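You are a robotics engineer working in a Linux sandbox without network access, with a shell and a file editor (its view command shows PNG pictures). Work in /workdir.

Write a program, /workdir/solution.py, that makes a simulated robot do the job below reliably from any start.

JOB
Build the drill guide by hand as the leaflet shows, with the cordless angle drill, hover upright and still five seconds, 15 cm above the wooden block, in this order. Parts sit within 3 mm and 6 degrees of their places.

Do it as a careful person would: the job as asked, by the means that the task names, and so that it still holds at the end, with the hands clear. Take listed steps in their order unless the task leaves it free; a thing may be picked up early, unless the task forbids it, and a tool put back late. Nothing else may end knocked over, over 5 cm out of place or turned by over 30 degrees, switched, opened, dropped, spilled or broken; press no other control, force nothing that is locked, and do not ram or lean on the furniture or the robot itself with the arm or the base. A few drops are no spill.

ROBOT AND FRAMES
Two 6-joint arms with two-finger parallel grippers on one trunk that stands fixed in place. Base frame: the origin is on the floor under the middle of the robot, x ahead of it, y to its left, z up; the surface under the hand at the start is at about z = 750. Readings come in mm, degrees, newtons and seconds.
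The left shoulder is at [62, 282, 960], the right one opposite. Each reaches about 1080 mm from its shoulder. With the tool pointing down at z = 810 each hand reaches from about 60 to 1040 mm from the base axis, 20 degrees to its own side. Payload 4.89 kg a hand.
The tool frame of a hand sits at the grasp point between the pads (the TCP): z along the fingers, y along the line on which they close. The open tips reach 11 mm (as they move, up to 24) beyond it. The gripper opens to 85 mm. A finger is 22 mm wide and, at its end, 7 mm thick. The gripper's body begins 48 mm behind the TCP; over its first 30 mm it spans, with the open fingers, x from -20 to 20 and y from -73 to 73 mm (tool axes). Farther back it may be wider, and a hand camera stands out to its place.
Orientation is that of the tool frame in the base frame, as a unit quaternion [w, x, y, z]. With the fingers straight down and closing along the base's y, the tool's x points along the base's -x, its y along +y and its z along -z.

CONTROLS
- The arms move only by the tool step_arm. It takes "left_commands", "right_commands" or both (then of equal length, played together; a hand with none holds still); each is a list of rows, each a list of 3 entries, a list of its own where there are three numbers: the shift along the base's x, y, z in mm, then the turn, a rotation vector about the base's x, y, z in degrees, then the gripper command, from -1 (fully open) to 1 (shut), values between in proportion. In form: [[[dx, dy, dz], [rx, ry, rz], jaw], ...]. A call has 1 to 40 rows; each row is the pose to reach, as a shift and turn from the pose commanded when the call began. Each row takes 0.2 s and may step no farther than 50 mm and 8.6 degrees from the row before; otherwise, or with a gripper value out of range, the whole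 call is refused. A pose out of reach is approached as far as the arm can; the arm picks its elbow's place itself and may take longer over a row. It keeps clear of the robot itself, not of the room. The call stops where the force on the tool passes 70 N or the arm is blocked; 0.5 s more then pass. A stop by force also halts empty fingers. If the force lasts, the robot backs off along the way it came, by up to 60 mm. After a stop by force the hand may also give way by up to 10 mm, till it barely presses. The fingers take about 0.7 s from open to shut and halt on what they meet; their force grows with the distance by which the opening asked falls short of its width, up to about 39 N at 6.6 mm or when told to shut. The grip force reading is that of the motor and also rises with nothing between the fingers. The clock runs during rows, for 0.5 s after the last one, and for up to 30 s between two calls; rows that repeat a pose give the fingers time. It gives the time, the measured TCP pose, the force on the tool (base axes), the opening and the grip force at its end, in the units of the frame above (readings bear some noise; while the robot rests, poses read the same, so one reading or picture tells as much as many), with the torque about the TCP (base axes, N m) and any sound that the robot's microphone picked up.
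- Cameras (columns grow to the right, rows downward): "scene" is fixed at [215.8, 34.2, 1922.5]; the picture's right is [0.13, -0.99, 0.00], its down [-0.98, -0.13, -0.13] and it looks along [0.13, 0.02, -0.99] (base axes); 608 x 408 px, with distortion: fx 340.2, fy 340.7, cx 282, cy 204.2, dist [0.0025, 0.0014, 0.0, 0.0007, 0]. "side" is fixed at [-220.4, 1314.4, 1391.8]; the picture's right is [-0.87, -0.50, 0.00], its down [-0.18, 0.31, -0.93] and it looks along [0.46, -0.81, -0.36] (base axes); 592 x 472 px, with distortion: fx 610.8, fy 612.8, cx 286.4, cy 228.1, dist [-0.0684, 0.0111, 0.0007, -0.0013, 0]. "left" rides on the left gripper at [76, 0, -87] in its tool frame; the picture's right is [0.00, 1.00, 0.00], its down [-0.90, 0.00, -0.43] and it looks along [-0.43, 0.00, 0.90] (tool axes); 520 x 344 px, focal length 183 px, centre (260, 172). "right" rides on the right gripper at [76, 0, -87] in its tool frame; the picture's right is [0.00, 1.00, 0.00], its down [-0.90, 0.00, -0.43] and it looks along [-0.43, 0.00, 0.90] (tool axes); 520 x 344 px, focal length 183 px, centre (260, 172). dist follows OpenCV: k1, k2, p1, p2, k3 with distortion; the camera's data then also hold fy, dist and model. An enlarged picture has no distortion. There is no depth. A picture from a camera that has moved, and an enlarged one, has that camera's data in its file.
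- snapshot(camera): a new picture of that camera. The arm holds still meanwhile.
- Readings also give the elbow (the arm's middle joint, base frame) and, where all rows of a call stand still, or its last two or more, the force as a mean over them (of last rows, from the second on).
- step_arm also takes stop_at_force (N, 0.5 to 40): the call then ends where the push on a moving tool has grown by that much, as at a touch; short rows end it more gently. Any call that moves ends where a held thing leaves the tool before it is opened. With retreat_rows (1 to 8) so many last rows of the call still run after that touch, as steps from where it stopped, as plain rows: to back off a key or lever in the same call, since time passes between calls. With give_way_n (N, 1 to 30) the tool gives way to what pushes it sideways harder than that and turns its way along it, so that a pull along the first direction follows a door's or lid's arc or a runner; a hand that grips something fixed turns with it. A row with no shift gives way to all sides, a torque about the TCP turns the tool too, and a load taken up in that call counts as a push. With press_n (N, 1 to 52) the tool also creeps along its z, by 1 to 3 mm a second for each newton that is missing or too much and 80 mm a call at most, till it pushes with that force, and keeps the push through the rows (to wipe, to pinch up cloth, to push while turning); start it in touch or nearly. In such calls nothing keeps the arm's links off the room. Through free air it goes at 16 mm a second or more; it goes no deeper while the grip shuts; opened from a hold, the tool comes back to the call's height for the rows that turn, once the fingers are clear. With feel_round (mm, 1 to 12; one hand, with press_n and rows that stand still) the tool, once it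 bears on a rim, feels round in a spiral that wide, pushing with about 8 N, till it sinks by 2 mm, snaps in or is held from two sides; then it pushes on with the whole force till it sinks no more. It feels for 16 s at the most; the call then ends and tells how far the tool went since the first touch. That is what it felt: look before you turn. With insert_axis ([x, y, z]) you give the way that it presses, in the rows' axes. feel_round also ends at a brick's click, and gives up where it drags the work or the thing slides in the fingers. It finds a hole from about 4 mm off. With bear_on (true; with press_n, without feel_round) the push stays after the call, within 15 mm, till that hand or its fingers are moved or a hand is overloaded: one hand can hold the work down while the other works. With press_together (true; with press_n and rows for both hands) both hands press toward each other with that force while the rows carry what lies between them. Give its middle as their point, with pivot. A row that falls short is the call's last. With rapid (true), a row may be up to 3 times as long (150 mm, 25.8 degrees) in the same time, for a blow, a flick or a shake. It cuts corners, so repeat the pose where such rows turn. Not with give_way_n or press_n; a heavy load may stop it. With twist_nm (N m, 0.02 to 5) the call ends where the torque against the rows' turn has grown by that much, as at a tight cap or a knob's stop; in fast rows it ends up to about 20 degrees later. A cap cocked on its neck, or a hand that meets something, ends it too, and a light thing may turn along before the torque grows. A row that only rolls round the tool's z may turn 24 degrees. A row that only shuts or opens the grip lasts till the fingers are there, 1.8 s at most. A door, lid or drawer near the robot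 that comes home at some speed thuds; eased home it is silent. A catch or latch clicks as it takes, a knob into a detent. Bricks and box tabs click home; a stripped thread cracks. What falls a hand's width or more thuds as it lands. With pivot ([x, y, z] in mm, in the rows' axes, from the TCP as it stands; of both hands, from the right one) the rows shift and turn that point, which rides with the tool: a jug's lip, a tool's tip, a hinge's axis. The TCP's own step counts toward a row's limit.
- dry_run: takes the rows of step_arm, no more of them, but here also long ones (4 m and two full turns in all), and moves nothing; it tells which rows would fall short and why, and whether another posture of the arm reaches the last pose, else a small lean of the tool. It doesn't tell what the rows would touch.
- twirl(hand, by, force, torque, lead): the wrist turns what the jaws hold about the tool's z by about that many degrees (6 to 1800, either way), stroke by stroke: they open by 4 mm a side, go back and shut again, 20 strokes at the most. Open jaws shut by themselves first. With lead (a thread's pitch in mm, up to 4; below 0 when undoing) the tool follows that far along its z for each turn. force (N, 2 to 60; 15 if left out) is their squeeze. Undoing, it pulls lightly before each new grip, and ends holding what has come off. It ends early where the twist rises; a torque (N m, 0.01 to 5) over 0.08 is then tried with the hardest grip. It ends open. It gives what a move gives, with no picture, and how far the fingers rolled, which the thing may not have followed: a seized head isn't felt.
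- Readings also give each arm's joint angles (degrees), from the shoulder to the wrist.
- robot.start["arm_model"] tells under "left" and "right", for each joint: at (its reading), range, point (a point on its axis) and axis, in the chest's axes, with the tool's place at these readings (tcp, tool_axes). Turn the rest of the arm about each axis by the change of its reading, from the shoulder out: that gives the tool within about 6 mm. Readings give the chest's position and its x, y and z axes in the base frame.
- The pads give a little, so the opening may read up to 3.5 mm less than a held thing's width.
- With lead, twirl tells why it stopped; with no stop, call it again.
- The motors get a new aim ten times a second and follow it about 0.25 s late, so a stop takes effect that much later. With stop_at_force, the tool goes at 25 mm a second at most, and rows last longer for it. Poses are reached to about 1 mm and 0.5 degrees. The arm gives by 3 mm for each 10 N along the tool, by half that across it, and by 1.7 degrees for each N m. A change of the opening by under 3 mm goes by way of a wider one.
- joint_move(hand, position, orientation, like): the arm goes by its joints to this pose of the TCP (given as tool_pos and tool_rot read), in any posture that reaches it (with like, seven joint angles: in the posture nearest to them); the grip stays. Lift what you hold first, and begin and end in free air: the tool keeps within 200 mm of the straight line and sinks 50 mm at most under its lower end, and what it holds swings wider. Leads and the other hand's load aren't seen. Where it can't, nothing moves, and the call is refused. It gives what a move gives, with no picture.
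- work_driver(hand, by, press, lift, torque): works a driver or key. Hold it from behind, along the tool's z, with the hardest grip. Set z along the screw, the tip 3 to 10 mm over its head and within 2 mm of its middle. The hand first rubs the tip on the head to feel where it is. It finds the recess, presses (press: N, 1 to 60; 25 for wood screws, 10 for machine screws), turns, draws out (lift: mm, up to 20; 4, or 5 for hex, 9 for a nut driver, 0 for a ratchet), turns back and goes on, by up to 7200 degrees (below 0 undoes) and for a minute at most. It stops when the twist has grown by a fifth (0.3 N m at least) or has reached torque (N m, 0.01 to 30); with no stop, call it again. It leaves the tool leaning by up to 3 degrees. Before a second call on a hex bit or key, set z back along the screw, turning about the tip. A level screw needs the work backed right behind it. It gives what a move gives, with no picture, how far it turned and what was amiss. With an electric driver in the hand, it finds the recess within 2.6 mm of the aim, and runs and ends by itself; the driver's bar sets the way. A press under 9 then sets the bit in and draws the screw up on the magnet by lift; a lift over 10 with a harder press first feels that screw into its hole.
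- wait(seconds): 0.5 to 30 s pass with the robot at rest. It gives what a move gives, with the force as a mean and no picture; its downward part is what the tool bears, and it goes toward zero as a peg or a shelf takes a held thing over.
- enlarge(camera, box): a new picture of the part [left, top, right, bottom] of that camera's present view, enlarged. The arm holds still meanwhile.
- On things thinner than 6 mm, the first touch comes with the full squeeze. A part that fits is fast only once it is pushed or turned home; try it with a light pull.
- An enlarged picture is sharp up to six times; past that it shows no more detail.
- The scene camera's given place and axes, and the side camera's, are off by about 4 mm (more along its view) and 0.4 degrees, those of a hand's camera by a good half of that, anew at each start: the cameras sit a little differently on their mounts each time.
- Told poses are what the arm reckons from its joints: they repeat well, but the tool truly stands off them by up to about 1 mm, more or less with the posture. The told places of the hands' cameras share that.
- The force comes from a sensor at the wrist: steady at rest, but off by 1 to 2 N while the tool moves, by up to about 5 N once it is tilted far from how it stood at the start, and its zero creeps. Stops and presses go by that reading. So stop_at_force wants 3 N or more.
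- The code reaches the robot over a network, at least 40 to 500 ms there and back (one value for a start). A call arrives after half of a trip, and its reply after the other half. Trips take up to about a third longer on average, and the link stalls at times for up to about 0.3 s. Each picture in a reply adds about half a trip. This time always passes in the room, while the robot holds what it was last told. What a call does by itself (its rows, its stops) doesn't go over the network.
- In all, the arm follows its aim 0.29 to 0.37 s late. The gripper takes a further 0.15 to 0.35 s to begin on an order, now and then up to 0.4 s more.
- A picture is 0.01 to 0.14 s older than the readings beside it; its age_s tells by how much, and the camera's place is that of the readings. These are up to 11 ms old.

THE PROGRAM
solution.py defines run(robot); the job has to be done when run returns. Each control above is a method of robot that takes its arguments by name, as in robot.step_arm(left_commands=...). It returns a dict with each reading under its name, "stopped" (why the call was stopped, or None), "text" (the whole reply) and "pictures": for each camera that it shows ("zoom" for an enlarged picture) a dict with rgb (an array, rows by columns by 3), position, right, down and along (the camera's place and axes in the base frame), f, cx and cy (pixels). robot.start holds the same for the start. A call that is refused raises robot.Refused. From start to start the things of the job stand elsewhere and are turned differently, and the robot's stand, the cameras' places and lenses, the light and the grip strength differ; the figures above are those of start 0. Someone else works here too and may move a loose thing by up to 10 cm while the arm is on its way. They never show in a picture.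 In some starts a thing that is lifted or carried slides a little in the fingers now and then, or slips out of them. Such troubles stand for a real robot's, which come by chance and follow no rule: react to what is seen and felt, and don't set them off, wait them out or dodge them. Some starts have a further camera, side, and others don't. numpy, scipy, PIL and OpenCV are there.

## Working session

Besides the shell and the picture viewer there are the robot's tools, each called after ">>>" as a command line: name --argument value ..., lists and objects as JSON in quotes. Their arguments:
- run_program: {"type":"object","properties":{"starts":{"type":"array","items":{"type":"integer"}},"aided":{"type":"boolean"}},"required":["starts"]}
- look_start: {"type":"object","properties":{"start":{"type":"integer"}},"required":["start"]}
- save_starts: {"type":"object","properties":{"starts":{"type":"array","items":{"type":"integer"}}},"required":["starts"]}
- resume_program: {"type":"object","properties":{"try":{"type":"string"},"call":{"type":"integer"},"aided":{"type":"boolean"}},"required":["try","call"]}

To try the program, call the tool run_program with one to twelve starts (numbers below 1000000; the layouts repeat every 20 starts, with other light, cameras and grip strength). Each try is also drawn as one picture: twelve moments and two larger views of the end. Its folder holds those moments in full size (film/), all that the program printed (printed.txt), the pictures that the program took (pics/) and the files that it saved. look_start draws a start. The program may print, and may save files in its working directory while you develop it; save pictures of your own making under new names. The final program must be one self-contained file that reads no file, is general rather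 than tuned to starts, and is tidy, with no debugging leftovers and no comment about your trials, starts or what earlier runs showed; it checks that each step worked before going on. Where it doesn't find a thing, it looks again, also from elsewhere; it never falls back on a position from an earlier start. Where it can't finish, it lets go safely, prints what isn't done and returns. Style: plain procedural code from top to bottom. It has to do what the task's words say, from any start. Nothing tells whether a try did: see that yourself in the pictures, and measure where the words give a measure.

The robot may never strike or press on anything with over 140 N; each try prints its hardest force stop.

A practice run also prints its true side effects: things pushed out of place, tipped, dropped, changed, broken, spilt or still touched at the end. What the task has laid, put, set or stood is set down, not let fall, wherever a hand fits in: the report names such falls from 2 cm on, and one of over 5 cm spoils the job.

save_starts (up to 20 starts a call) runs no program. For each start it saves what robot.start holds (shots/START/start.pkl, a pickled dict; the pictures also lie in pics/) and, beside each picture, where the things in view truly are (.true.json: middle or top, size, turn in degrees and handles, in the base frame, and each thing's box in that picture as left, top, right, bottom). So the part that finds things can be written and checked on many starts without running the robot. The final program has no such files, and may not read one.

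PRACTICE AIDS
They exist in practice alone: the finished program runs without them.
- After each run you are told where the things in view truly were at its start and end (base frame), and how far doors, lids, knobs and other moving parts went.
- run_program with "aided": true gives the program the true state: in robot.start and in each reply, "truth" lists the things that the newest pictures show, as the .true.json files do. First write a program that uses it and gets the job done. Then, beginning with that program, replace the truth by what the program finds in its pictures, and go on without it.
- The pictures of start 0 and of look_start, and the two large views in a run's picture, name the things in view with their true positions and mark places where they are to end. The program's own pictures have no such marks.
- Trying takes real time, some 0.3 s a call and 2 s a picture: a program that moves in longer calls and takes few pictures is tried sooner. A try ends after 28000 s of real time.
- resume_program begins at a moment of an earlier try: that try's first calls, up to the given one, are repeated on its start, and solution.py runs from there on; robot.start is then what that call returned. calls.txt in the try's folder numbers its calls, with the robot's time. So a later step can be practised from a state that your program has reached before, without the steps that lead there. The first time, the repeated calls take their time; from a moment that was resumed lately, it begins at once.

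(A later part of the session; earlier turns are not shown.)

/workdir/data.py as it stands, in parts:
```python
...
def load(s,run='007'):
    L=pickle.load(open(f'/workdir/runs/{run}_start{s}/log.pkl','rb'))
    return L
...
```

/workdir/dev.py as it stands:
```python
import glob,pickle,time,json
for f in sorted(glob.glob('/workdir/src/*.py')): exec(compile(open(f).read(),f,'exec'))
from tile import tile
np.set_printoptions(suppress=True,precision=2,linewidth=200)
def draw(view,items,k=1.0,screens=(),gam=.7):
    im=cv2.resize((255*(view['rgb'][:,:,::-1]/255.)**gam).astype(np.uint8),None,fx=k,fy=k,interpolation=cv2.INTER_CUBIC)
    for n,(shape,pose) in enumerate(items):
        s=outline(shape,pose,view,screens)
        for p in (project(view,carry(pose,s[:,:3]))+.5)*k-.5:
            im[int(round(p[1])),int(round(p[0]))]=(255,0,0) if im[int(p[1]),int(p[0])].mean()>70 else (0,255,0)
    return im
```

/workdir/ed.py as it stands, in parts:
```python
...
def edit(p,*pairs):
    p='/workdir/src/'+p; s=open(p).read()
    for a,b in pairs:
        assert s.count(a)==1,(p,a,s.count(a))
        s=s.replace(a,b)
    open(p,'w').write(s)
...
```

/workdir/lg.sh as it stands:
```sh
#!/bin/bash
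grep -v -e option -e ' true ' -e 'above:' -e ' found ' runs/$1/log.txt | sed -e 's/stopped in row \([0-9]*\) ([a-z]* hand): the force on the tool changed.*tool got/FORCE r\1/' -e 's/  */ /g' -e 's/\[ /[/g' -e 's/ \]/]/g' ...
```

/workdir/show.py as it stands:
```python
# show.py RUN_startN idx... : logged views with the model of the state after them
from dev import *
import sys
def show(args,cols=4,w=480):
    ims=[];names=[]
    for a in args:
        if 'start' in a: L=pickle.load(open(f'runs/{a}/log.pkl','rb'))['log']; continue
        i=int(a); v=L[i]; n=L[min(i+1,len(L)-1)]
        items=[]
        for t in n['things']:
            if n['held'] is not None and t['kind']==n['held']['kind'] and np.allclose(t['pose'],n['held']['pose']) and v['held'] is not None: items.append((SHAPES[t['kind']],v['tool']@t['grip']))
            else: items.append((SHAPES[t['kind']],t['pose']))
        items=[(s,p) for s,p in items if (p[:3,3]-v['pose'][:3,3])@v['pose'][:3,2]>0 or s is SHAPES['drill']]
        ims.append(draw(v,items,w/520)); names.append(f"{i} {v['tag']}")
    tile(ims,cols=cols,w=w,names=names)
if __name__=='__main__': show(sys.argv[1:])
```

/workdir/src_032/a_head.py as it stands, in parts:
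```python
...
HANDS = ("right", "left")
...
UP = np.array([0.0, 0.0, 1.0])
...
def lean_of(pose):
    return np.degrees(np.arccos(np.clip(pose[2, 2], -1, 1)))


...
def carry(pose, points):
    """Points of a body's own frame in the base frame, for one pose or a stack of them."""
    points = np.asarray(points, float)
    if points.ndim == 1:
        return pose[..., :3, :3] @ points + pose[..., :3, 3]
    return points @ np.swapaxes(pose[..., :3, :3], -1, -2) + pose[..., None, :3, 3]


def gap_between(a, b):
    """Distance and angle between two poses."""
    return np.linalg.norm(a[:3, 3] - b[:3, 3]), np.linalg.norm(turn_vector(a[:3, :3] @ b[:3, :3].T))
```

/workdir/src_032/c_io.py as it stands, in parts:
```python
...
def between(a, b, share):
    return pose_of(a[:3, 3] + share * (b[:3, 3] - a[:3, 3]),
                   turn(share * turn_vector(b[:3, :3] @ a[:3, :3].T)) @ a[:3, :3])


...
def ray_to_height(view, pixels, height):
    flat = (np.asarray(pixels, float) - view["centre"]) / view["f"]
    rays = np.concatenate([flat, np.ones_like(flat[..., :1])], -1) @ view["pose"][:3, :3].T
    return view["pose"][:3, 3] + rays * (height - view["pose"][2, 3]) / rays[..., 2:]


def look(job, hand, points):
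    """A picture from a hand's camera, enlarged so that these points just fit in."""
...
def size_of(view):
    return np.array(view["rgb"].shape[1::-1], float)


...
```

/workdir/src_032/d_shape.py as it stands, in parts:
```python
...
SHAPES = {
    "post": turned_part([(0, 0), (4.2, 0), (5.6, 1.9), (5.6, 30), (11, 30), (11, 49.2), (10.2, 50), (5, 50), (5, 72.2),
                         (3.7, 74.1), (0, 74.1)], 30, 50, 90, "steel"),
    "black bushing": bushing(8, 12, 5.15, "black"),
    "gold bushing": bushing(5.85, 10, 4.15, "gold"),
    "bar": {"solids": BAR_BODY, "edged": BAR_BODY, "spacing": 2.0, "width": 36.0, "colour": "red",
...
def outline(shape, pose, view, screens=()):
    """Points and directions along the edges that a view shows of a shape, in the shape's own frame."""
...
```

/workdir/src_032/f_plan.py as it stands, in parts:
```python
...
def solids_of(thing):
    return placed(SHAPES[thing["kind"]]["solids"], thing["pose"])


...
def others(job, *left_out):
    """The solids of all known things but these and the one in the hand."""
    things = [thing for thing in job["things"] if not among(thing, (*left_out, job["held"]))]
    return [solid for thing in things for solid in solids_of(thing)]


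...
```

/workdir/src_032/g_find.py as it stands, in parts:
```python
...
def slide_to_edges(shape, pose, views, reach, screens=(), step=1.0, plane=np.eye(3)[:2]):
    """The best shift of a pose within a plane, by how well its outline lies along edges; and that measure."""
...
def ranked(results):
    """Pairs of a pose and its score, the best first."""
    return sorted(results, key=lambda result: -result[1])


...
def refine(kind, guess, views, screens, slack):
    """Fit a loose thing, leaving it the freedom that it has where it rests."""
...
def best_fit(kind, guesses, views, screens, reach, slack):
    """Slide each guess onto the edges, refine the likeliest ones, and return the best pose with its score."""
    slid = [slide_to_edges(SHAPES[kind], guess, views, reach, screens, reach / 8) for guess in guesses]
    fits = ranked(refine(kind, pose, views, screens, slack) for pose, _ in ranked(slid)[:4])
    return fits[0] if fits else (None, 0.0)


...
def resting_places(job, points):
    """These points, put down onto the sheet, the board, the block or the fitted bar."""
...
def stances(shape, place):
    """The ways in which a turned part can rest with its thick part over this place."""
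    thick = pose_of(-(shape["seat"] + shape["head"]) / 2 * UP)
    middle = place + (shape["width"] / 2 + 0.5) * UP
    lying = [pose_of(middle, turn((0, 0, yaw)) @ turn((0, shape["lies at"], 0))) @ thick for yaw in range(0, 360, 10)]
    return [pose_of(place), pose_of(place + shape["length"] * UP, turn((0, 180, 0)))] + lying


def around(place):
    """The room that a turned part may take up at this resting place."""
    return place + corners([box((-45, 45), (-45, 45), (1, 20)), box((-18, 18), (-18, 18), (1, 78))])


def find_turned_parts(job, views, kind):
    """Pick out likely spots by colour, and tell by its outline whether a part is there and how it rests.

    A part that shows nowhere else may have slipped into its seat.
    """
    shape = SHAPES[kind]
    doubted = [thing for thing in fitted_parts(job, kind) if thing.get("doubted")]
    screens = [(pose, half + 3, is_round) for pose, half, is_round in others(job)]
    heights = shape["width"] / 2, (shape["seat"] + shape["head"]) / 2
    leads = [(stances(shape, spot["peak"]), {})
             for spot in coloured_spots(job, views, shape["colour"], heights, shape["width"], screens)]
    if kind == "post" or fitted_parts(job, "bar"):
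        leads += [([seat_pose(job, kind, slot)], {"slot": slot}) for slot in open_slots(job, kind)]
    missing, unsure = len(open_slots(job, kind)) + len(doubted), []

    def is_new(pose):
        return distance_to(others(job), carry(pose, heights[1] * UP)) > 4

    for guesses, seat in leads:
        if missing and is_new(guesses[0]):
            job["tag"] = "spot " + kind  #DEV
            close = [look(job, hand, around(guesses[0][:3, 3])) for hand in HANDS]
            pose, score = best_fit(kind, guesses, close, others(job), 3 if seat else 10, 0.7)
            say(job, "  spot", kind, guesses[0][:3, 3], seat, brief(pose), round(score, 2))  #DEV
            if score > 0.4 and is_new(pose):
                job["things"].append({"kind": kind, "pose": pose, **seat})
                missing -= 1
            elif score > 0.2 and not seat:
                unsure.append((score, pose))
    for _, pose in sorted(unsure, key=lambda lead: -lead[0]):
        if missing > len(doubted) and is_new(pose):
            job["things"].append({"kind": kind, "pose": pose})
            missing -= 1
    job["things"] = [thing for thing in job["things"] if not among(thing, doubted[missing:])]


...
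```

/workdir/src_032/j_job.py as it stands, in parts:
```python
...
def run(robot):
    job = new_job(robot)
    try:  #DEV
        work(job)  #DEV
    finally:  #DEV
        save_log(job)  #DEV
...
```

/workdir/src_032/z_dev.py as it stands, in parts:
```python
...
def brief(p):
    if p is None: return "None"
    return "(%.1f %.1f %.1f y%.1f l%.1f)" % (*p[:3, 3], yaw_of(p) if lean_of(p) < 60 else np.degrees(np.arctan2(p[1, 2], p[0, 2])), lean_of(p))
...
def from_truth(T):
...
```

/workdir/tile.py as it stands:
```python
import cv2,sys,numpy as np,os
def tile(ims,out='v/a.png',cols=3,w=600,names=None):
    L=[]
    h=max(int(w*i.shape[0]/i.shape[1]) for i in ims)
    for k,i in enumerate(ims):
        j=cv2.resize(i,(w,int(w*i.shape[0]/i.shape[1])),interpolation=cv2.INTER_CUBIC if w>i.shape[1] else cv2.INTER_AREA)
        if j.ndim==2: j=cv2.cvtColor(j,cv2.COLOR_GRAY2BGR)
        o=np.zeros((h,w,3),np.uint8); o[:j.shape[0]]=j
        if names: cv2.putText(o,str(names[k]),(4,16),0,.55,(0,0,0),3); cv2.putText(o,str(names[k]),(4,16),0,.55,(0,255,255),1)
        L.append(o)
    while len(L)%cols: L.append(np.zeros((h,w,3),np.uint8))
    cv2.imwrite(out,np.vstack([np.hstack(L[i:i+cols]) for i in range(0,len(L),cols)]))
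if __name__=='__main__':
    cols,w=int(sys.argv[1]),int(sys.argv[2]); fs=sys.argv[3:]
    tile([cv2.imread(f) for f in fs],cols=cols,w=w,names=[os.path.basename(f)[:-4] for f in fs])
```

View /workdir/v/a.png

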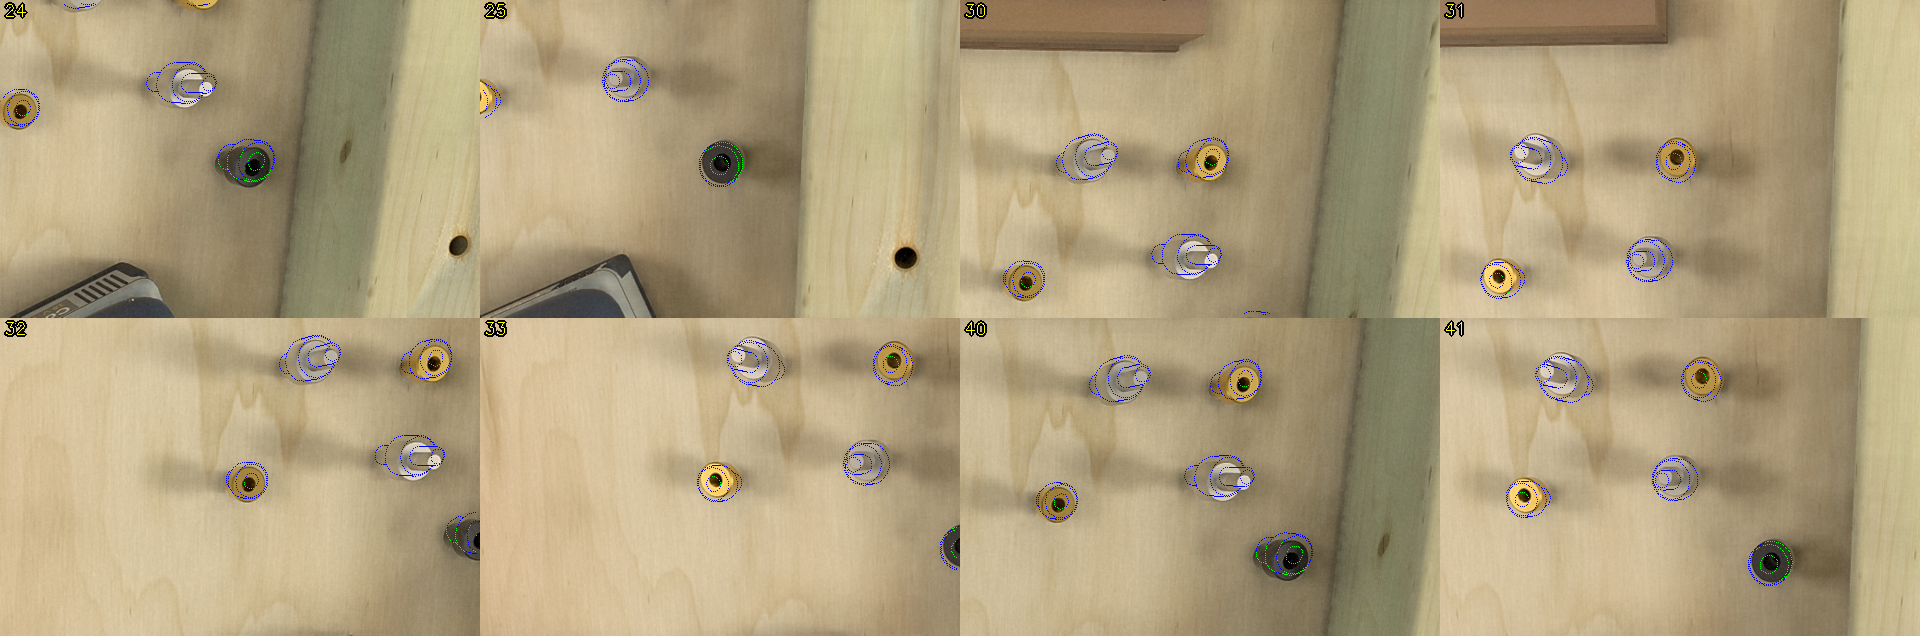

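```bash
cd /workdir && cat > t61.py <<'EOF'
from dev import *
import sys
D=pickle.load(open('runs/034_start419/log.pkl','rb')); L=D['log']
for i,kind,place in ((24,'black bushing',(610,15)),(26,'black bushing',(677.5,-82.5)),(28,'black bushing',(465,182.5)),(30,'gold bushing',(512.5,-22.5)),(32,'gold bushing',(575,-130)),(40,'post',(565,-37.5)),(42,'post',(510,-97.5)),(44,'post',(710,-22.5))):
    views=L[i:i+2]; g=stances(SHAPES[kind],np.r_[place,761.58])
    screens=sum((solids_of(t) for t in views[0]['things']),[])
    out=[]
    for slack in (0.7,1.5,2.5):
        p,s=best_fit(kind,g,views,screens,10,slack); out.append((slack,brief(p),round(s,2)))
    print(i,kind,out)
    for v in views:
        p,s=best_fit(kind,g,[v],screens,10,0.1); print('      single',v['hand'],brief(p),round(s,2))
        p,s=best_fit(kind,g[:1],[v],screens,10,0.1); print('      single upright',v['hand'],brief(p),round(s,2))
EOF
python t61.py; cat src/d_shape.py
```

```text
24 black bushing [(0.7, '(609.3 15.1 796.8 y-152.8 l180.0)', np.float64(0.27)), (1.5, '(609.3 15.6 796.8 y-100.7 l180.0)', np.float64(0.28)), (2.5, '(609.4 15.6 796.7 y-109.9 l180.0)', np.float64(0.28))]
      single right (612.6 14.0 761.6 y-0.0 l0.0) 0.64
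      single upright right (612.6 14.0 761.6 y-0.0 l0.0) 0.64
      single left (607.3 17.5 761.6 y0.0 l0.0) 0.47
      single upright left (607.3 17.5 761.6 y0.0 l0.0) 0.47
26 black bushing [(0.7, '(661.4 -85.5 769.6 y27.9 l79.8)', np.float64(0.27)), (1.5, '(712.3 -61.5 774.9 y-155.1 l94.3)', np.float64(0.65)), (2.5, '(712.7 -62.3 775.3 y-154.9 l95.8)', np.float64(0.55))]
      single right (664.1 -85.3 767.1 y24.3 l73.6) 0.35
      single upright right (680.7 -72.7 761.6 y-0.0 l0.0) 0.15
      single left (712.0 -60.7 770.5 y-157.6 l83.4) 0.35
      single upright left (671.8 -78.0 761.6 y-0.0 l0.0) 0.06
28 black bushing [(0.7, '(460.5 162.2 770.9 y61.7 l84.5)', np.float64(0.43)), (1.5, '(440.7 167.2 771.7 y54.6 l86.6)', np.float64(0.51)), (2.5, '(441.2 166.8 771.7 y55.5 l86.5)', np.float64(0.52))]
      single right (455.0 172.5 761.6 y0.0 l0.0) 0.0
      single upright right (455.0 172.5 761.6 y0.0 l0.0) 0.0
      single left (441.2 166.7 771.7 y55.5 l86.5) 0.52
      single upright left (461.4 186.3 761.6 y0.0 l0.0) 0.12
30 gold bushing [(0.7, '(509.4 -22.3 761.5 y-0.0 l0.0)', np.float64(0.36)), (1.5, '(509.6 -22.3 761.6 y-0.0 l0.0)', np.float64(0.35)), (2.5, '(509.9 -22.2 761.6 y-0.0 l0.0)', np.float64(0.35))]
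      single right (514.1 -25.0 761.5 y0.0 l0.0) 0.64
      single upright right (514.1 -25.0 761.5 y0.0 l0.0) 0.64
      single left (509.1 -22.2 761.6 y-0.0 l0.0) 0.64
      single upright left (509.1 -22.2 761.6 y-0.0 l0.0) 0.64
32 gold bushing [(0.7, '(576.7 -130.6 761.6 y-0.0 l0.0)', np.float64(0.41)), (1.5, '(576.6 -130.6 761.6 y0.0 l0.0)', np.float64(0.41)), (2.5, '(576.0 -130.9 761.6 y0.0 l0.0)', np.float64(0.42))]
      single right (577.0 -130.4 761.6 y0.0 l0.0) 0.69
      single upright right (577.0 -130.4 761.6 y0.0 l0.0) 0.69
      single left (572.7 -127.3 761.5 y0.0 l0.0) 0.63
      single upright left (572.7 -127.3 761.5 y0.0 l0.0) 0.63
40 post [(0.7, '(561.1 -35.4 761.5 y-0.0 l0.0)', np.float64(0.37)), (1.5, '(561.0 -35.1 761.6 y-0.0 l0.0)', np.float64(0.37)), (2.5, '(561.2 -34.7 761.6 y-0.0 l0.0)', np.float64(0.38))]
      single right (565.9 -38.5 761.6 y-0.0 l0.0) 0.54
      single upright right (565.9 -38.5 761.6 y-0.0 l0.0) 0.54
      single left (561.0 -35.4 761.6 y-0.0 l0.0) 0.67
      single upright left (561.0 -35.4 761.6 y-0.0 l0.0) 0.67
42 post [(0.7, '(508.7 -97.3 761.5 y-0.0 l0.0)', np.float64(0.34)), (1.5, '(508.7 -97.4 761.6 y-0.0 l0.0)', np.float64(0.34)), (2.5, '(509.9 -97.5 835.7 y-37.8 l180.0)', np.float64(0.36))]
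      single right (513.2 -99.9 761.6 y0.0 l0.0) 0.63
      single upright right (513.2 -99.9 761.6 y0.0 l0.0) 0.63
      single left (508.8 -97.3 761.6 y-0.0 l0.0) 0.61
      single upright left (508.8 -97.3 761.6 y-0.0 l0.0) 0.61
44 post [(0.7, '(740.1 -14.3 773.3 y-151.6 l90.4)', np.float64(0.31)), (1.5, '(740.0 -14.2 773.3 y-151.6 l90.5)', np.float64(0.31)), (2.5, '(740.0 -13.9 773.3 y-151.6 l90.5)', np.float64(0.31))]
      single right (740.9 -11.2 773.1 y-150.0 l90.0) 0.0
      single upright right (720.9 -21.8 761.6 y-0.0 l0.0) 0.02
      single left (666.4 -49.0 771.7 y22.2 l87.3) 0.36
      single upright left (719.1 -18.6 761.6 y0.0 l0.0) 0.1
# ---------------------------------------------------------------- shapes

def box(x, y, z):
    """A solid between these limits: its pose, its half sizes and whether it is round."""
    limits = np.array([x, y, z], float)
    return pose_of(limits.mean(1)), np.ptp(limits, axis=1) / 2, False


def rod(radius, low, high, at=np.eye(4)):
    return at @ pose_of((0, 0, (low + high) / 2)), np.array([radius, radius, (high - low) / 2]), True


def turned_part(profile, seat, head, lies_at, colour):
    """A post or bushing. Its origin is at its foot; the thick part, which is gripped, runs from seat to head."""
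    rods = [rod(r, low, high) for (r, low), (r_next, high) in zip(profile, profile[1:]) if r == r_next]
    return {"profile": profile, "solids": rods, "seat": seat, "head": head, "lies at": lies_at, "colour": colour,
            "spacing": 0.7, "width": 2 * max(r for r, _ in profile), "length": profile[-1][1]}


def bushing(shank, head, bore, colour):
    profile = [(0, 0), (shank - 1.4, 0), (shank, 1.8), (shank, 22), (head, 22), (head, 34.1), (head - 0.95, 35.1),
               (bore, 35.1), (0, 35.1)]
    return turned_part(profile, 22, 34, 80, colour)


def loft(sections):
    """Rings of points and normals on a body with rounded sections: height, back, front, half width, squareness."""
    marks = np.r_[0, np.cumsum(np.abs(np.diff(sections[:, :4], axis=0)).max(1))]
    along, angle = np.union1d(marks, np.arange(0.01, marks[-1], 4)), np.linspace(0, 2 * np.pi, 73)
    z, back, front, side, power = (np.interp(along, marks, column)[:, None] for column in sections.T)
    x, y = np.cos(angle), np.sin(angle)
    radius = (np.abs(x) ** power + np.abs(y) ** power) ** (-1 / power)
    points = np.dstack([(front + back + (front - back) * radius * x) / 2, side * radius * y, z + 0 * x])
    return np.dstack([points, unit(np.cross(*np.gradient(points, axis=(1, 0))))])


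PITCH = 38.1  # between the holes of the bar
BLOCK_HEIGHT = 89.0
BAR_BODY = [box((-95, 95), (-18, 18), (-7, 7))]
BLOCK_BODY = [box((-195.8, 159.2), (-55.5, 33.5), (-BLOCK_HEIGHT, 0))]  # from the midpoint of its two holes
BOARD_BODY = [box((-125, 125), (-65, 65), (0, 6)), box((-125, 125), (18, 62), (6, 38))]
SHEET_BODY = [box((-318.5, 318.5), (-323.5, 323.5), (-12, 0))]
BATTERY = box((-64, 64), (-37.5, 37.5), (0, 40))
SPINDLE = pose_of((0, 0, 312), turn((0, 90, 0)))
HANDLE = pose_of((-22, 0, 0))
HANDLE_DEPTH = 19.0  # how far the fingertips reach past the handle's middle
DRILL_SECTIONS = np.array([
    (-0.1, -55, 55, 28, 25), (0, -63, 63, 36, 25), (2, -65, 65, 38, 25), (10, -65, 65, 38, 25), (40.5, -65, 65, 38, 18),
    (52.7, -62.3, 62.8, 36.2, 8.8), (57, -61.4, 58.3, 35.9, 4.3), (64.7, -62.7, 59.4, 36, 3.8),
    (71.5, -59.5, 48.5, 31.7, 3.8), (77, -54.2, 26.8, 27.5, 3.5), (87.3, -48, 5.8, 21, 3.3), (94, -45.4, 0.8, 18, 2.5),
    (135, -45, 4.2, 19.6, 2.5), (166, -44.3, 0.4, 18, 2.5), (190, -46, 2, 19, 2.5), (214, -51.4, 12.5, 26.3, 2.5),
    (235, -51.3, 7.7, 28.3, 2.4), (267.5, -51.5, 4, 27.7, 2.5), (287, -49.6, 2.7, 25.5, 2), (288, -45, 0, 21, 2.2),
    (317.7, -42, -2, 18.5, 2.6), (328.6, -37.7, -6.8, 14.4, 2.6), (331, -24, -20, 2, 2)])
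SHAPES = {
    "post": turned_part([(0, 0), (4.2, 0), (5.6, 1.9), (5.6, 30), (11, 30), (11, 49.2), (10.2, 50), (5, 50), (5, 72.2),
                         (3.7, 74.1), (0, 74.1)], 30, 50, 90, "steel"),
    "black bushing": bushing(8, 12, 5.15, "black"),
    "gold bushing": bushing(5.85, 10, 4.15, "gold"),
    "bar": {"solids": BAR_BODY, "edged": BAR_BODY, "spacing": 2.0, "width": 36.0, "colour": "red",
            "holes": [(i * PITCH, 0, 7, r) for i, r in zip(range(-2, 3), (5.25, 6.1, 8.1, 6.1, 5.25))]},
    "block": {"solids": BLOCK_BODY, "edged": BLOCK_BODY, "spacing": 5.0,
              "holes": [(-2 * PITCH, 0, -1.3, 6), (2 * PITCH, 0, -1.3, 6)]},
    "board": {"solids": BOARD_BODY + [box((x - 5, x + 5), (-60, -10), (6, 16)) for x in (-57, 57)],
              "edged": BOARD_BODY, "spacing": 4.0,
              "holes": [(i * 50, 40, 38, r) for i, r in zip(range(-2, 3), (6.2, 6.2, 7, 9, 7))]},
    "drill": {"solids": [BATTERY, box((-62, 57), (-35, 35), (40, 76)), box((-50, 12), (-24, 24), (76, 90)),
                         box((-44, 0), (-17, 17), (90, 195)), box((0, 9), (-9, 9), (161, 195)),
                         rod(31, 195, 290, HANDLE), rod(23, 290, 332, HANDLE), rod(14, 0, 35, SPINDLE),
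                         rod(6, 35, 108, SPINDLE)],
              "surface": loft(DRILL_SECTIONS), "sections": DRILL_SECTIONS, "seams": (10, 57, 287),
              "edged": [box((45, 105), (-3, 3), (312.2, 312.4))], "spacing": 4.0},
    "sheet": {"solids": SHEET_BODY, "edged": SHEET_BODY, "spacing": 10.0},
}
BLOCK_HOLES = {"solids": [], "holes": SHAPES["block"]["holes"], "spacing": 1.5}


def fingertip(width):
    """How far the fingertips reach beyond the TCP at this opening."""
    return np.sqrt(57.15 ** 2 - (width / 2 - 5.85) ** 2) - 32.85


def hand_solids(width):
    """The fingers, their linkage, and the body with the camera, as three lists of solids in the tool frame."""
    tip, half = fingertip(width), max(width, 0) / 2
    fingers, links = [], [box((-16, 16), (-40, 40), (-98, -48))]
    for side in (-1, 1):
        fingers += [box((-11, 11), (side * half, side * (half + 7)), (tip - 38, tip)),
                    box((-8, 8), (side * (half + 7), side * (half + 13)), (tip - 38, tip - 5))]
        links += [box((-14, 14), (side * (half + 1), side * (half + 31)), (tip - 62, tip - 38)),
                  box((-19, 19), (side * 20, side * max(66, half + 31)), (-90, tip - 62))]
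    body = [rod(38, -200, -98), box((-53, -28), (-22, 22), (-121, -82)), box((64, 101), (-14, 14), (-116, -81)),
            box((38, 64), (-6, 6), (-126, -103))]
    return fingers, links, body


def placed(solids, pose):
    return [(pose @ own, half, is_round) for own, half, is_round in solids]


def distance_to(solids, points):
    """Distance of each point from the nearest solid; below zero inside."""
    flat = points.reshape(-1, 3).T.astype(np.float32)
    nearest = np.full(flat.shape[1], 1e4, np.float32)
    for pose, half, is_round in solids:
        pose, half = pose.astype(np.float32), half.astype(np.float32)
        x, y, z = np.abs(pose[:3, :3].T @ (flat - pose[:3, 3:]))
        over = np.array([np.sqrt(x * x + y * y) - half[0], z - half[2]] if is_round
                        else [x - half[0], y - half[1], z - half[2]])
        nearest = np.minimum(nearest, np.sqrt((np.maximum(over, 0) ** 2).sum(0)) + np.minimum(over.max(0), 0))
    return nearest.reshape(points.shape[:-1])


def hidden(solids, points, eye):
    """Which points the solids hide from the eye."""
    blocked = np.zeros(np.broadcast_shapes(points.shape, np.shape(eye))[:-1], bool)
    for pose, half, is_round in solids:
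        start, way = (points - pose[:3, 3]) @ pose[:3, :3], (eye - points) @ pose[:3, :3] + 1e-9
        first, second = (0.1 - half - start) / way, (half - 0.1 - start) / way
        enter, leave = np.minimum(first, second).max(-1), np.maximum(first, second).min(-1)
        if is_round:
            a, b = (way[..., :2] ** 2).sum(-1), (way[..., :2] * start[..., :2]).sum(-1)
            root = np.sqrt(np.maximum(b * b - a * ((start[..., :2] ** 2).sum(-1) - (half[0] - 0.1) ** 2), 0))
            enter, leave = np.maximum(enter, (-b - root) / a), np.minimum(leave, (-b + root) / a)
        blocked |= (enter < leave) & (leave > 0) & (enter < 1)
    return blocked


def corners(solids, margin=0.0):
    signs = np.array(list(itertools.product((-1, 1), repeat=3)))
    return np.concatenate([carry(pose, signs * (half + margin)) for pose, half, _ in solids])


def line_samples(a, b, spacing):
    count = max(int(np.linalg.norm(b - a) / spacing), 1)
    share = (np.arange(count)[:, None] + 0.5) / count
    return np.c_[a + share * (b - a), np.tile(unit(b - a), (count, 1))]


def ring_samples(centre, radius, spacing):
    angle = np.linspace(0, 2 * np.pi, max(int(2 * np.pi * radius / spacing), 12), endpoint=False)
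    outward = np.c_[np.cos(angle), np.sin(angle), 0 * angle]
    return np.c_[centre + radius * outward, np.cross(UP, outward)]


def box_outline(solid, eye, spacing):
    pose, half, _ = solid
    local, pieces = eye - pose[:3, 3], []
    for along, sign_a, sign_b in itertools.product(range(3), (-1, 1), (-1, 1)):
        a, b = (along + 1) % 3, (along + 2) % 3
        if sign_a * local[a] > half[a] or sign_b * local[b] > half[b]:
            middle = pose[:3, 3] + half * (sign_a * np.eye(3)[a] + sign_b * np.eye(3)[b])
            pieces.append(line_samples(middle - half * np.eye(3)[along], middle + half * np.eye(3)[along], spacing))
    return pieces


def flanks(radius, low, high, eye, spacing):
    """The two sides of an upright round column, as the eye sees them."""
    x, y = eye[:2] / radius
    angles = np.arctan2(y, x) + np.array([-1, 1]) * np.arccos(min(1 / np.hypot(x, y), 1))
    sides = radius * np.c_[np.cos(angles), np.sin(angles)]
    return [line_samples(np.r_[side, low], np.r_[side, high], spacing) for side in sides if np.hypot(x, y) > 1]


def lathe_outline(profile, eye, spacing):
    """Rims and flanks of a turned part. The profile lists radius and height from the foot to the top."""
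    profile, pieces = np.array(profile, float), []
    normals = unit(np.diff(profile, axis=0)[:, ::-1] * (1, -1))
    for i, (radius, height) in enumerate(profile[1:-1]):
        ring = ring_samples(UP * height, radius, spacing)
        sight = eye - ring[:, :3]
        facing = np.c_[(sight[:, :2] * ring[:, :2]).sum(1) / radius, sight[:, 2]] @ normals[i:i + 2].T > 0
        creased = np.abs(normals[i:i + 2, 1]).max() > 0.99
        pieces.append(ring[facing.any(1) & (creased | ~facing.all(1))])
        if normals[i + 1, 0] > 0.99:
            pieces += flanks(radius, height, profile[i + 2, 1], eye, spacing)
    return pieces


def loft_outline(surface, seams, eye):
    """Where a lofted surface turns away from the eye, and its seams at these heights."""
    facing, pieces = ((eye - surface[..., :3]) * surface[..., 3:]).sum(-1), []
    for grid, front in ((surface, facing), (surface.swapaxes(0, 1), facing.T)):
        turns = front[:-1] * front[1:] < 0
        a, b = front[:-1][turns, None], front[1:][turns, None]
        rim = (grid[1:][turns] * a - grid[:-1][turns] * b) / (a - b)
        pieces.append(np.c_[rim[:, :3], unit(np.cross(rim[:, 3:], eye - rim[:, :3]))])
    seam = surface[np.isin(surface[..., 2], seams) & (facing > 0)]
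    return pieces + [np.c_[seam[:, :3], unit(np.cross(UP, seam[:, 3:]))]]


def behind_loft(sections, points, eye):
    """Which points a lofted body hides from the eye."""
    x, y, z = (points + np.geomspace(3, 330, 24)[:, None, None] * unit(eye - points)).T
    back, front, side, power = (np.interp(z, sections[:, 0], column) for column in sections.T[1:])
    inside = np.abs((2 * x - front - back) / (front - back)) ** power + np.abs(y / side) ** power < 0.95
    return (inside & (z > sections[0, 0]) & (z < sections[-1, 0])).any(1)


def outline(shape, pose, view, screens=()):
    """Points and directions along the edges that a view shows of a shape, in the shape's own frame."""
    eye = carry(np.linalg.inv(pose), view["pose"][:3, 3])
    spacing = max(shape["spacing"], 2.0 * np.linalg.norm(eye) / view["f"])
    pieces = lathe_outline(shape["profile"], eye, spacing) if "profile" in shape else []
    for solid in shape.get("edged", ()):
        pieces += box_outline(solid, eye, spacing)
    for *centre, radius in shape.get("holes", ()):
        pieces.append(ring_samples(np.array(centre), radius, spacing / 3))
    if "sections" in shape:
        samples = np.concatenate(pieces + loft_outline(shape["surface"], shape["seams"], eye))
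        samples = samples[~behind_loft(shape["sections"], samples[:, :3], eye)]
    else:
        samples = np.concatenate(pieces)
        samples = samples[~hidden(shape["solids"], samples[:, :3], eye)]
    points = carry(pose, samples[:, :3])
    pixels = project(view, points)
    seen = (pixels > 3).all(1) & (pixels < size_of(view) - 4).all(1)
    seen &= ~hidden([*screens, *view["screens"]], points, view["pose"][:3, 3])
    return samples[seen]
```

```bash
cd /workdir && nproc && ls runs/*/log.pkl | wc -l && ls runs/0{2[4-9],3*}_*/log.pkl | tr '\n' ' ' && cat > t62.py <<'EOF'
from dev import *
import sys,multiprocessing as mp
cv2.setNumThreads(1)
def fit_from_afar(kind, guesses, views, screens):
    shape, results = SHAPES[kind], []
    slid = [[slide_to_edges(shape, guess, [view], 10, screens, 1.25) for view in views] for guess in guesses]
    for each in sorted(slid, key=lambda each: -sum(merit for _, merit in each))[:4]:
        fits = []
        for (guess, _), view in zip(each, views):
            pose, score = refine(kind, guess, [view], screens, 0.1)
            shown = len(outline(shape, pose, view, screens)) / (len(outline(shape, pose, view)) + 1)
            fits.append((pose, score * min(shown / 0.7, 1)))
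        (a, first), (b, second) = fits
        results.append((between(a, b, second / (first + second + 1e-6)), (first + second) / 2, np.linalg.norm((a-b)[:3,3])))
    return ranked(results)[0]
def one(run):
    L=pickle.load(open(run,'rb'))['log']; out=[]; i=0
    while i<len(L)-1 and len(out)<22:
        v=L[i]
        if not (v['tag'] or '').startswith('spot ') or v.get('truth') is None: i+=1; continue
        kind=v['tag'][5:]; views=L[i:i+2]; i+=2
        # the spot: where the two views' middles meet the sheet
        c=[ray_to_height(w,size_of(w)/2,v['sheet']+25) for w in views]
        if np.linalg.norm(c[0]-c[1])>25: continue
        place=(c[0]+c[1])/2
        things=v['things']; job={'things':things,'sheet':v['sheet'],'held':None}
        place=resting_places(job,place[None])[0]
        if place[2]>v['sheet']+60: continue
        T=[t for w in views for t in from_truth(w['truth'] or []) if t['kind']==kind]
        screens=others(job); g=stances(SHAPES[kind],place)
        def err(p):
            if not T: return 99,0
            m=carry(p,SHAPES[kind]['length']/2*UP); t=min(T,key=lambda t:np.linalg.norm(m-t['t']['centre']))
            return np.linalg.norm(m-t['t']['centre']),abs(lean_of(p)-t['t'].get('tilt',0))
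        near=min([np.linalg.norm(place[:2]-t['t']['centre'][:2]) for t in T]+[99])
        p0,s0=best_fit(kind,g,views,screens,10,0.7); p1,s1,d=fit_from_afar(kind,g,views,screens)
        out.append((run.split('/')[1],i-2,kind,near,s0,*err(p0),s1,*err(p1),d))
    return out
if __name__=='__main__':
    runs=sorted(glob.glob('runs/02[4-9]_*/log.pkl')+glob.glob('runs/03*/log.pkl'))
    with mp.Pool(4) as P: R=sum(P.map(one,runs,1),[])
    pickle.dump(R,open('t62.pkl','wb')); print(len(R))
EOF
OMP_NUM_THREADS=1 OPENBLAS_NUM_THREADS=1 timeout 560 python t62.py
```

```text
2
108
runs/026_start116/log.pkl runs/026_start47/log.pkl runs/026_start64/log.pkl runs/026_start78/log.pkl runs/027_start116/log.pkl runs/027_start47/log.pkl runs/027_start65/log.pkl runs/028_start200/log.pkl runs/028_start201/log.pkl runs/028_start204/log.pkl runs/028_start205/log.pkl runs/028_start206/log.pkl runs/028_start208/log.pkl runs/028_start211/log.pkl runs/028_start213/log.pkl runs/028_start214/log.pkl runs/028_start215/log.pkl runs/028_start218/log.pkl runs/028_start219/log.pkl runs/030_start320/log.pkl runs/030_start42/log.pkl runs/030_start48/log.pkl runs/030_start53/log.pkl runs/030_start65/log.pkl runs/030_start71/log.pkl runs/031_start320/log.pkl runs/031_start42/log.pkl runs/031_start65/log.pkl runs/034_start413/log.pkl runs/034_start419/log.pkl runs/034_start426/log.pkl runs/034_start431/log.pkl 217
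```

```bash
cd /workdir && cat > t63.py <<'EOF'
import pickle,numpy as np
R=pickle.load(open('t62.pkl','rb'))
A=np.array([r[3:] for r in R]); pos=A[:,0]<12
print('true spots',pos.sum())
for n,c in (('old',1),('new',4)):
    print(n,'score pct',np.percentile(A[pos,c],[0,2,10,50,100]).round(2),'err max',np.sort(A[pos,c+1])[-5:].round(1),'wrong stance',(A[pos,c+2]>30).sum())
    neg=A[:,c+1]>15
    print(n,'false',neg.sum(),np.sort(A[neg,c])[-14:].round(2))
print('gap',np.percentile(A[pos,7],[50,90,100]).round(1))
for r in R:
    if (r[3]<12 and (r[7]<0.42 or r[9]>30 or r[8]>6)) or (r[3]>=12 and r[7]>0.25): print(r[:3],np.round(r[3:],2).tolist())
EOF
python t63.py
```

```text
true spots 178
old score pct [0.26 0.3  0.37 0.6  0.79] err max [ 3.1  3.3  3.5  4.4 17.3] wrong stance 2
old false 34 [0.2  0.22 0.24 0.25 0.26 0.3  0.35 0.36 0.43 0.44 0.44 0.45 0.46 0.51]
new score pct [0.14 0.46 0.53 0.61 0.76] err max [ 2.6  2.7  3.   3.  22.5] wrong stance 0
new false 36 [0.18 0.19 0.19 0.19 0.19 0.2  0.21 0.22 0.22 0.22 0.22 0.22 0.23 0.27]
gap [ 1.7  4.3 17.8]
('026_start47', 71, 'gold bushing') [6.01, 0.6, 2.05, 1.38, 0.3, 2.08, 1.13, 17.79]
('026_start47', 87, 'gold bushing') [5.67, 0.27, 4.38, 1.86, 0.14, 22.49, 1.27, 16.2]
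('027_start116', 81, 'gold bushing') [15.87, 0.12, 12.82, 77.02, 0.26, 6.61, 180.0, 9.78]
('034_start419', 26, 'black bushing') [99.0, 0.24, 108.78, 85.78, 0.27, 113.03, 84.25, 12.34]
```

```bash
cd /workdir && python show.py 026_start47 71 72 87 88 && ./lg.sh 026_start47 | sed -n 15,50p
```

```text
 200 #41 watched [39.9 -4.4 -27.5 -6.8 17.7 -5.9] 0.45
 200 #41 TROUBLE the drill has slipped, and needs a new grip
 206 #41 put back (620.0 -20.0 762.5 y-65.1 l0.0)
 209 #42 held [-0.7 -1.6 -7.4 1.7 2.2 -0.] 0.39
 223 #44 watched [-1.1 -2.9 -0.5 -0.8 0.1 -0.9] 0.52
 232 #44 stop: stopped in row 9 (right hand): the arm was blocked (forearm on something outside); the commanded pose is now the measured one [22.9 0.5] [2.2, 0.9, -13.9]
 232 #44 down: miss [0.5 0.39 10.85] [2.2, 0.9, -13.9] before -13.0
 241 #46 pre drill 0.65 0.65
 241 #46 TROUBLE the drill couldn't be stood in its place in this grip
 260 #52 spot black [525. 112.5 762.48] {} (526.6 112.2 762.4) 0.55
 260 #54 spot gold [532.5 -12.5 762.48] {} (533.3 -14.0 762.3) 0.61
 260 #56 spot gold [682.5 -132.5 762.48] {} (674.0 -106.6 767.4 y-67.9 l79.0) 0.52
 260 #58 spot post [497.5 -70. 762.48] {} (497.2 -69.0 762.2) 0.57
 260 #60 spot post [570. -185. 762.48] {} (568.1 -182.2 762.2) 0.59
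 287 #62 loose drill (620.1 -23.0 762.4 y-62.4 l0.0) 0.53 was (619.4 -21.9 762.5 y-62.7 l0.0)
 287 #62 TROUBLE no hand can get at the drill
 306 #68 spot black [527.5 112.5 762.48] {} (526.8 112.3 762.6) 0.52
 306 #70 spot gold [532.5 -15. 762.48] {} (533.6 -13.9 762.5) 0.62
 306 #72 spot gold [682.5 -130. 762.48] {} (674.8 -106.0 768.1 y-67.1 l80.4) 0.6
 306 #74 spot post [497.5 -70. 762.48] {} (497.4 -68.8 762.4) 0.56
 306 #76 spot post [567.5 -182.5 762.48] {} (568.2 -182.0 762.4) 0.53
 335 #78 loose drill (620.1 -22.5 762.4 y-62.8 l0.0) 0.56 was (619.7 -22.1 762.5 y-62.6 l0.0)
 335 #78 TROUBLE no hand can get at the drill
 355 #84 spot black [527.5 112.5 762.48] {} (527.0 112.4 762.6) 0.53
 355 #86 spot gold [532.5 -15. 762.48] {} (533.7 -13.8 762.4) 0.64
 355 #88 spot gold [685. -130. 762.48] {} (674.2 -106.3 767.9 y-67.5 l79.7) 0.61
 355 #90 spot post [497.5 -67.5 762.48] {} (497.6 -68.8 762.4) 0.55
 355 #92 spot post [567.5 -182.5 762.48] {} (568.4 -182.0 762.3) 0.59
 387 #94 loose drill (620.1 -22.6 762.5 y-62.7 l0.0) 0.57 was (620.2 -22.1 762.5 y-62.8 l0.0)
 387 #94 TROUBLE no hand can get at the drill
 390 #94 TROUBLE no hand can get at the drill
```

View /workdir/v/a.png

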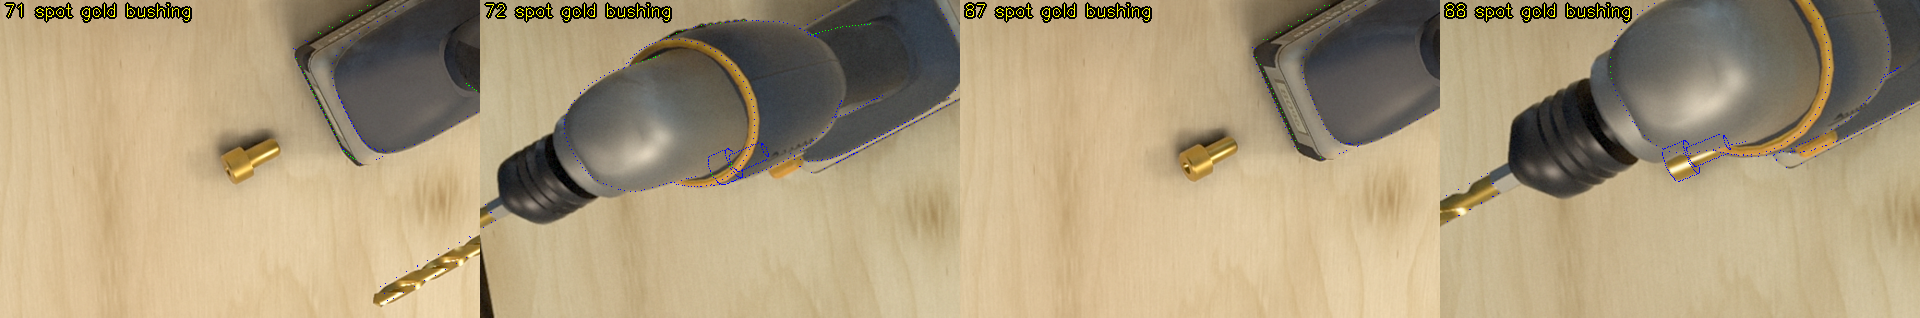

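```bash
cd /workdir && cat > e70.py <<'EOF'
from ed import *
edit('g_find.py',
('''def find_turned_parts(job, views, kind):
    """Pick out likely spots by colour, and tell by its outline whether a part is there and how it rests.

    A part that shows nowhere else may have slipped into its seat.
    """''','''def fit_from_afar(kind, guesses, views, screens):
    """The best pose of a part in the two hands' views, and its score. Far views differ, so each is fitted alone."""
    shape = SHAPES[kind]

    def weighed(results):
        shown = np.array([min(len(outline(shape, pose, view, screens)) / (0.7 * len(outline(shape, pose, view)) + 1), 1)
                          for (pose, _), view in zip(results, views)])
        return shown * [score for _, score in results] / max(shown.sum(), 1.5)

    slid = [[slide_to_edges(shape, guess, [view], 10, screens, 1.25) for view in views] for guess in guesses]
    fits = [[refine(kind, pose, [view], screens, 0.1) for (pose, _), view in zip(results, views)]
            for results, _ in ranked((results, weighed(results).sum()) for results in slid)[:4]]
    best, score = ranked((results, weighed(results).sum()) for results in fits)[0]
    return between(best[0][0], best[1][0], weighed(best)[1] / (score + 1e-6)), score


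def find_turned_parts(job, views, kind):
    """Pick out likely spots by colour, and tell by its outline whether a part is there and how it rests.

    A spot counts for less once a close look has found no such part there.
    A part that shows nowhere else may have slipped into its seat.
    """'''),
('''            close = [look(job, hand, around(guesses[0][:3, 3])) for hand in HANDS]
            pose, score = best_fit(kind, guesses, close, others(job), 3 if seat else 10, 0.7)
            say(job, "  spot", kind, guesses[0][:3, 3], seat, brief(pose), round(score, 2))  #DEV
            if score > 0.4 and is_new(pose):
                job["things"].append({"kind": kind, "pose": pose, **seat})
                missing -= 1
            elif score > 0.2 and not seat:
                unsure.append((score, pose))
    for _, pose in sorted(unsure, key=lambda lead: -lead[0]):
''','''            zooms = [look(job, hand, around(guesses[0][:3, 3])) for hand in HANDS]
            pose, score = fit_from_afar(kind, guesses, zooms, others(job))
            belief = score / 2 ** sum(gap_between(pose, empty)[0] < 60 for empty in job["not at"][kind])
            say(job, "  spot", kind, guesses[0][:3, 3], seat, brief(pose), round(score, 2), round(belief, 2))  #DEV
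            if belief > 0.4 and is_new(pose):
                job["things"].append({"kind": kind, "pose": guesses[0] if seat else pose, **seat})
                missing -= 1
            elif score > 0.2 and not seat:
                unsure.append((pose, belief))
    for pose, _ in ranked(unsure):
'''))
EOF
cat ed.py; grep -n "SLOTS\b.*=\|ATTEMPTS =\|PATIENCE =" src/*.py; sed -n 1,60p src/a_head.py
```

```text
import re
def edit(p,*pairs):
    p='/workdir/src/'+p; s=open(p).read()
    for a,b in pairs:
        assert s.count(a)==1,(p,a,s.count(a))
        s=s.replace(a,b)
    open(p,'w').write(s)
def func(p,name,new):
    p='/workdir/src/'+p; s=open(p).read()
    m=re.search(r'^def %s\(.*?(?=^def |\Z)'%name,s,re.S|re.M); assert m,name
    open(p,'w').write(s[:m.start()]+(new.strip('\n')+'\n\n\n' if new else '')+s[m.end():])
src/a_head.py:16:SLOTS = {"post": (2, -2), "bar": (0,), "black bushing": (0,), "gold bushing": (1, -1)}
src/a_head.py:19:ATTEMPTS = 25
src/a_head.py:20:PATIENCE = 10  # failed attempts in a row with no part fitted
"""Build the drill guide, then hover the angle drill over the wooden block.

Lengths are in mm, angles in degrees, forces in newtons. A pose is a 4 x 4 matrix in the base frame.
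"""
import itertools

import cv2
import numpy as np
from scipy import ndimage
from scipy.optimize import least_squares
from scipy.spatial.transform import Rotation, Slerp

HANDS = ("right", "left")
SIDE = {"right": 1.0, "left": -1.0}
# The parts in the leaflet's order. Their slots count hole pitches from the middle of the guide.
SLOTS = {"post": (2, -2), "bar": (0,), "black bushing": (0,), "gold bushing": (1, -1)}
HOVER_HEIGHT = 150.0
HOVER_TIME = 5.0
ATTEMPTS = 25
PATIENCE = 10  # failed attempts in a row with no part fitted
UP = np.array([0.0, 0.0, 1.0])
DOWNWARD = np.diag([-1.0, 1.0, -1.0])  # the tool's axes with the fingers straight down
FULL_OPENING = 85.0
STAND_OFF = 55.0  # how far back along the fingers an approach begins
RELEASE_GAP = 5.0  # how far each finger opens to let go


def require(condition, complaint):
    if not condition:
        raise RuntimeError(complaint)


# ---------------------------------------------------------------- poses

def unit(v):
    v = np.asarray(v, float)
    return v / np.maximum(np.linalg.norm(v, axis=-1, keepdims=True), 1e-9)


def turn(vector):
    return Rotation.from_rotvec(np.asarray(vector, float), degrees=True).as_matrix()


def turn_vector(matrix):
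    return Rotation.from_matrix(matrix).as_rotvec(degrees=True)


def pose_of(place=(0, 0, 0), axes=None):
    pose = np.eye(4)
    pose[:3, 3] = place
    if axes is not None:
        pose[:3, :3] = axes
    return pose


def flat_pose(x, y, z, yaw):
    return pose_of((x, y, z), turn((0, 0, yaw)))


def yaw_of(pose):
```

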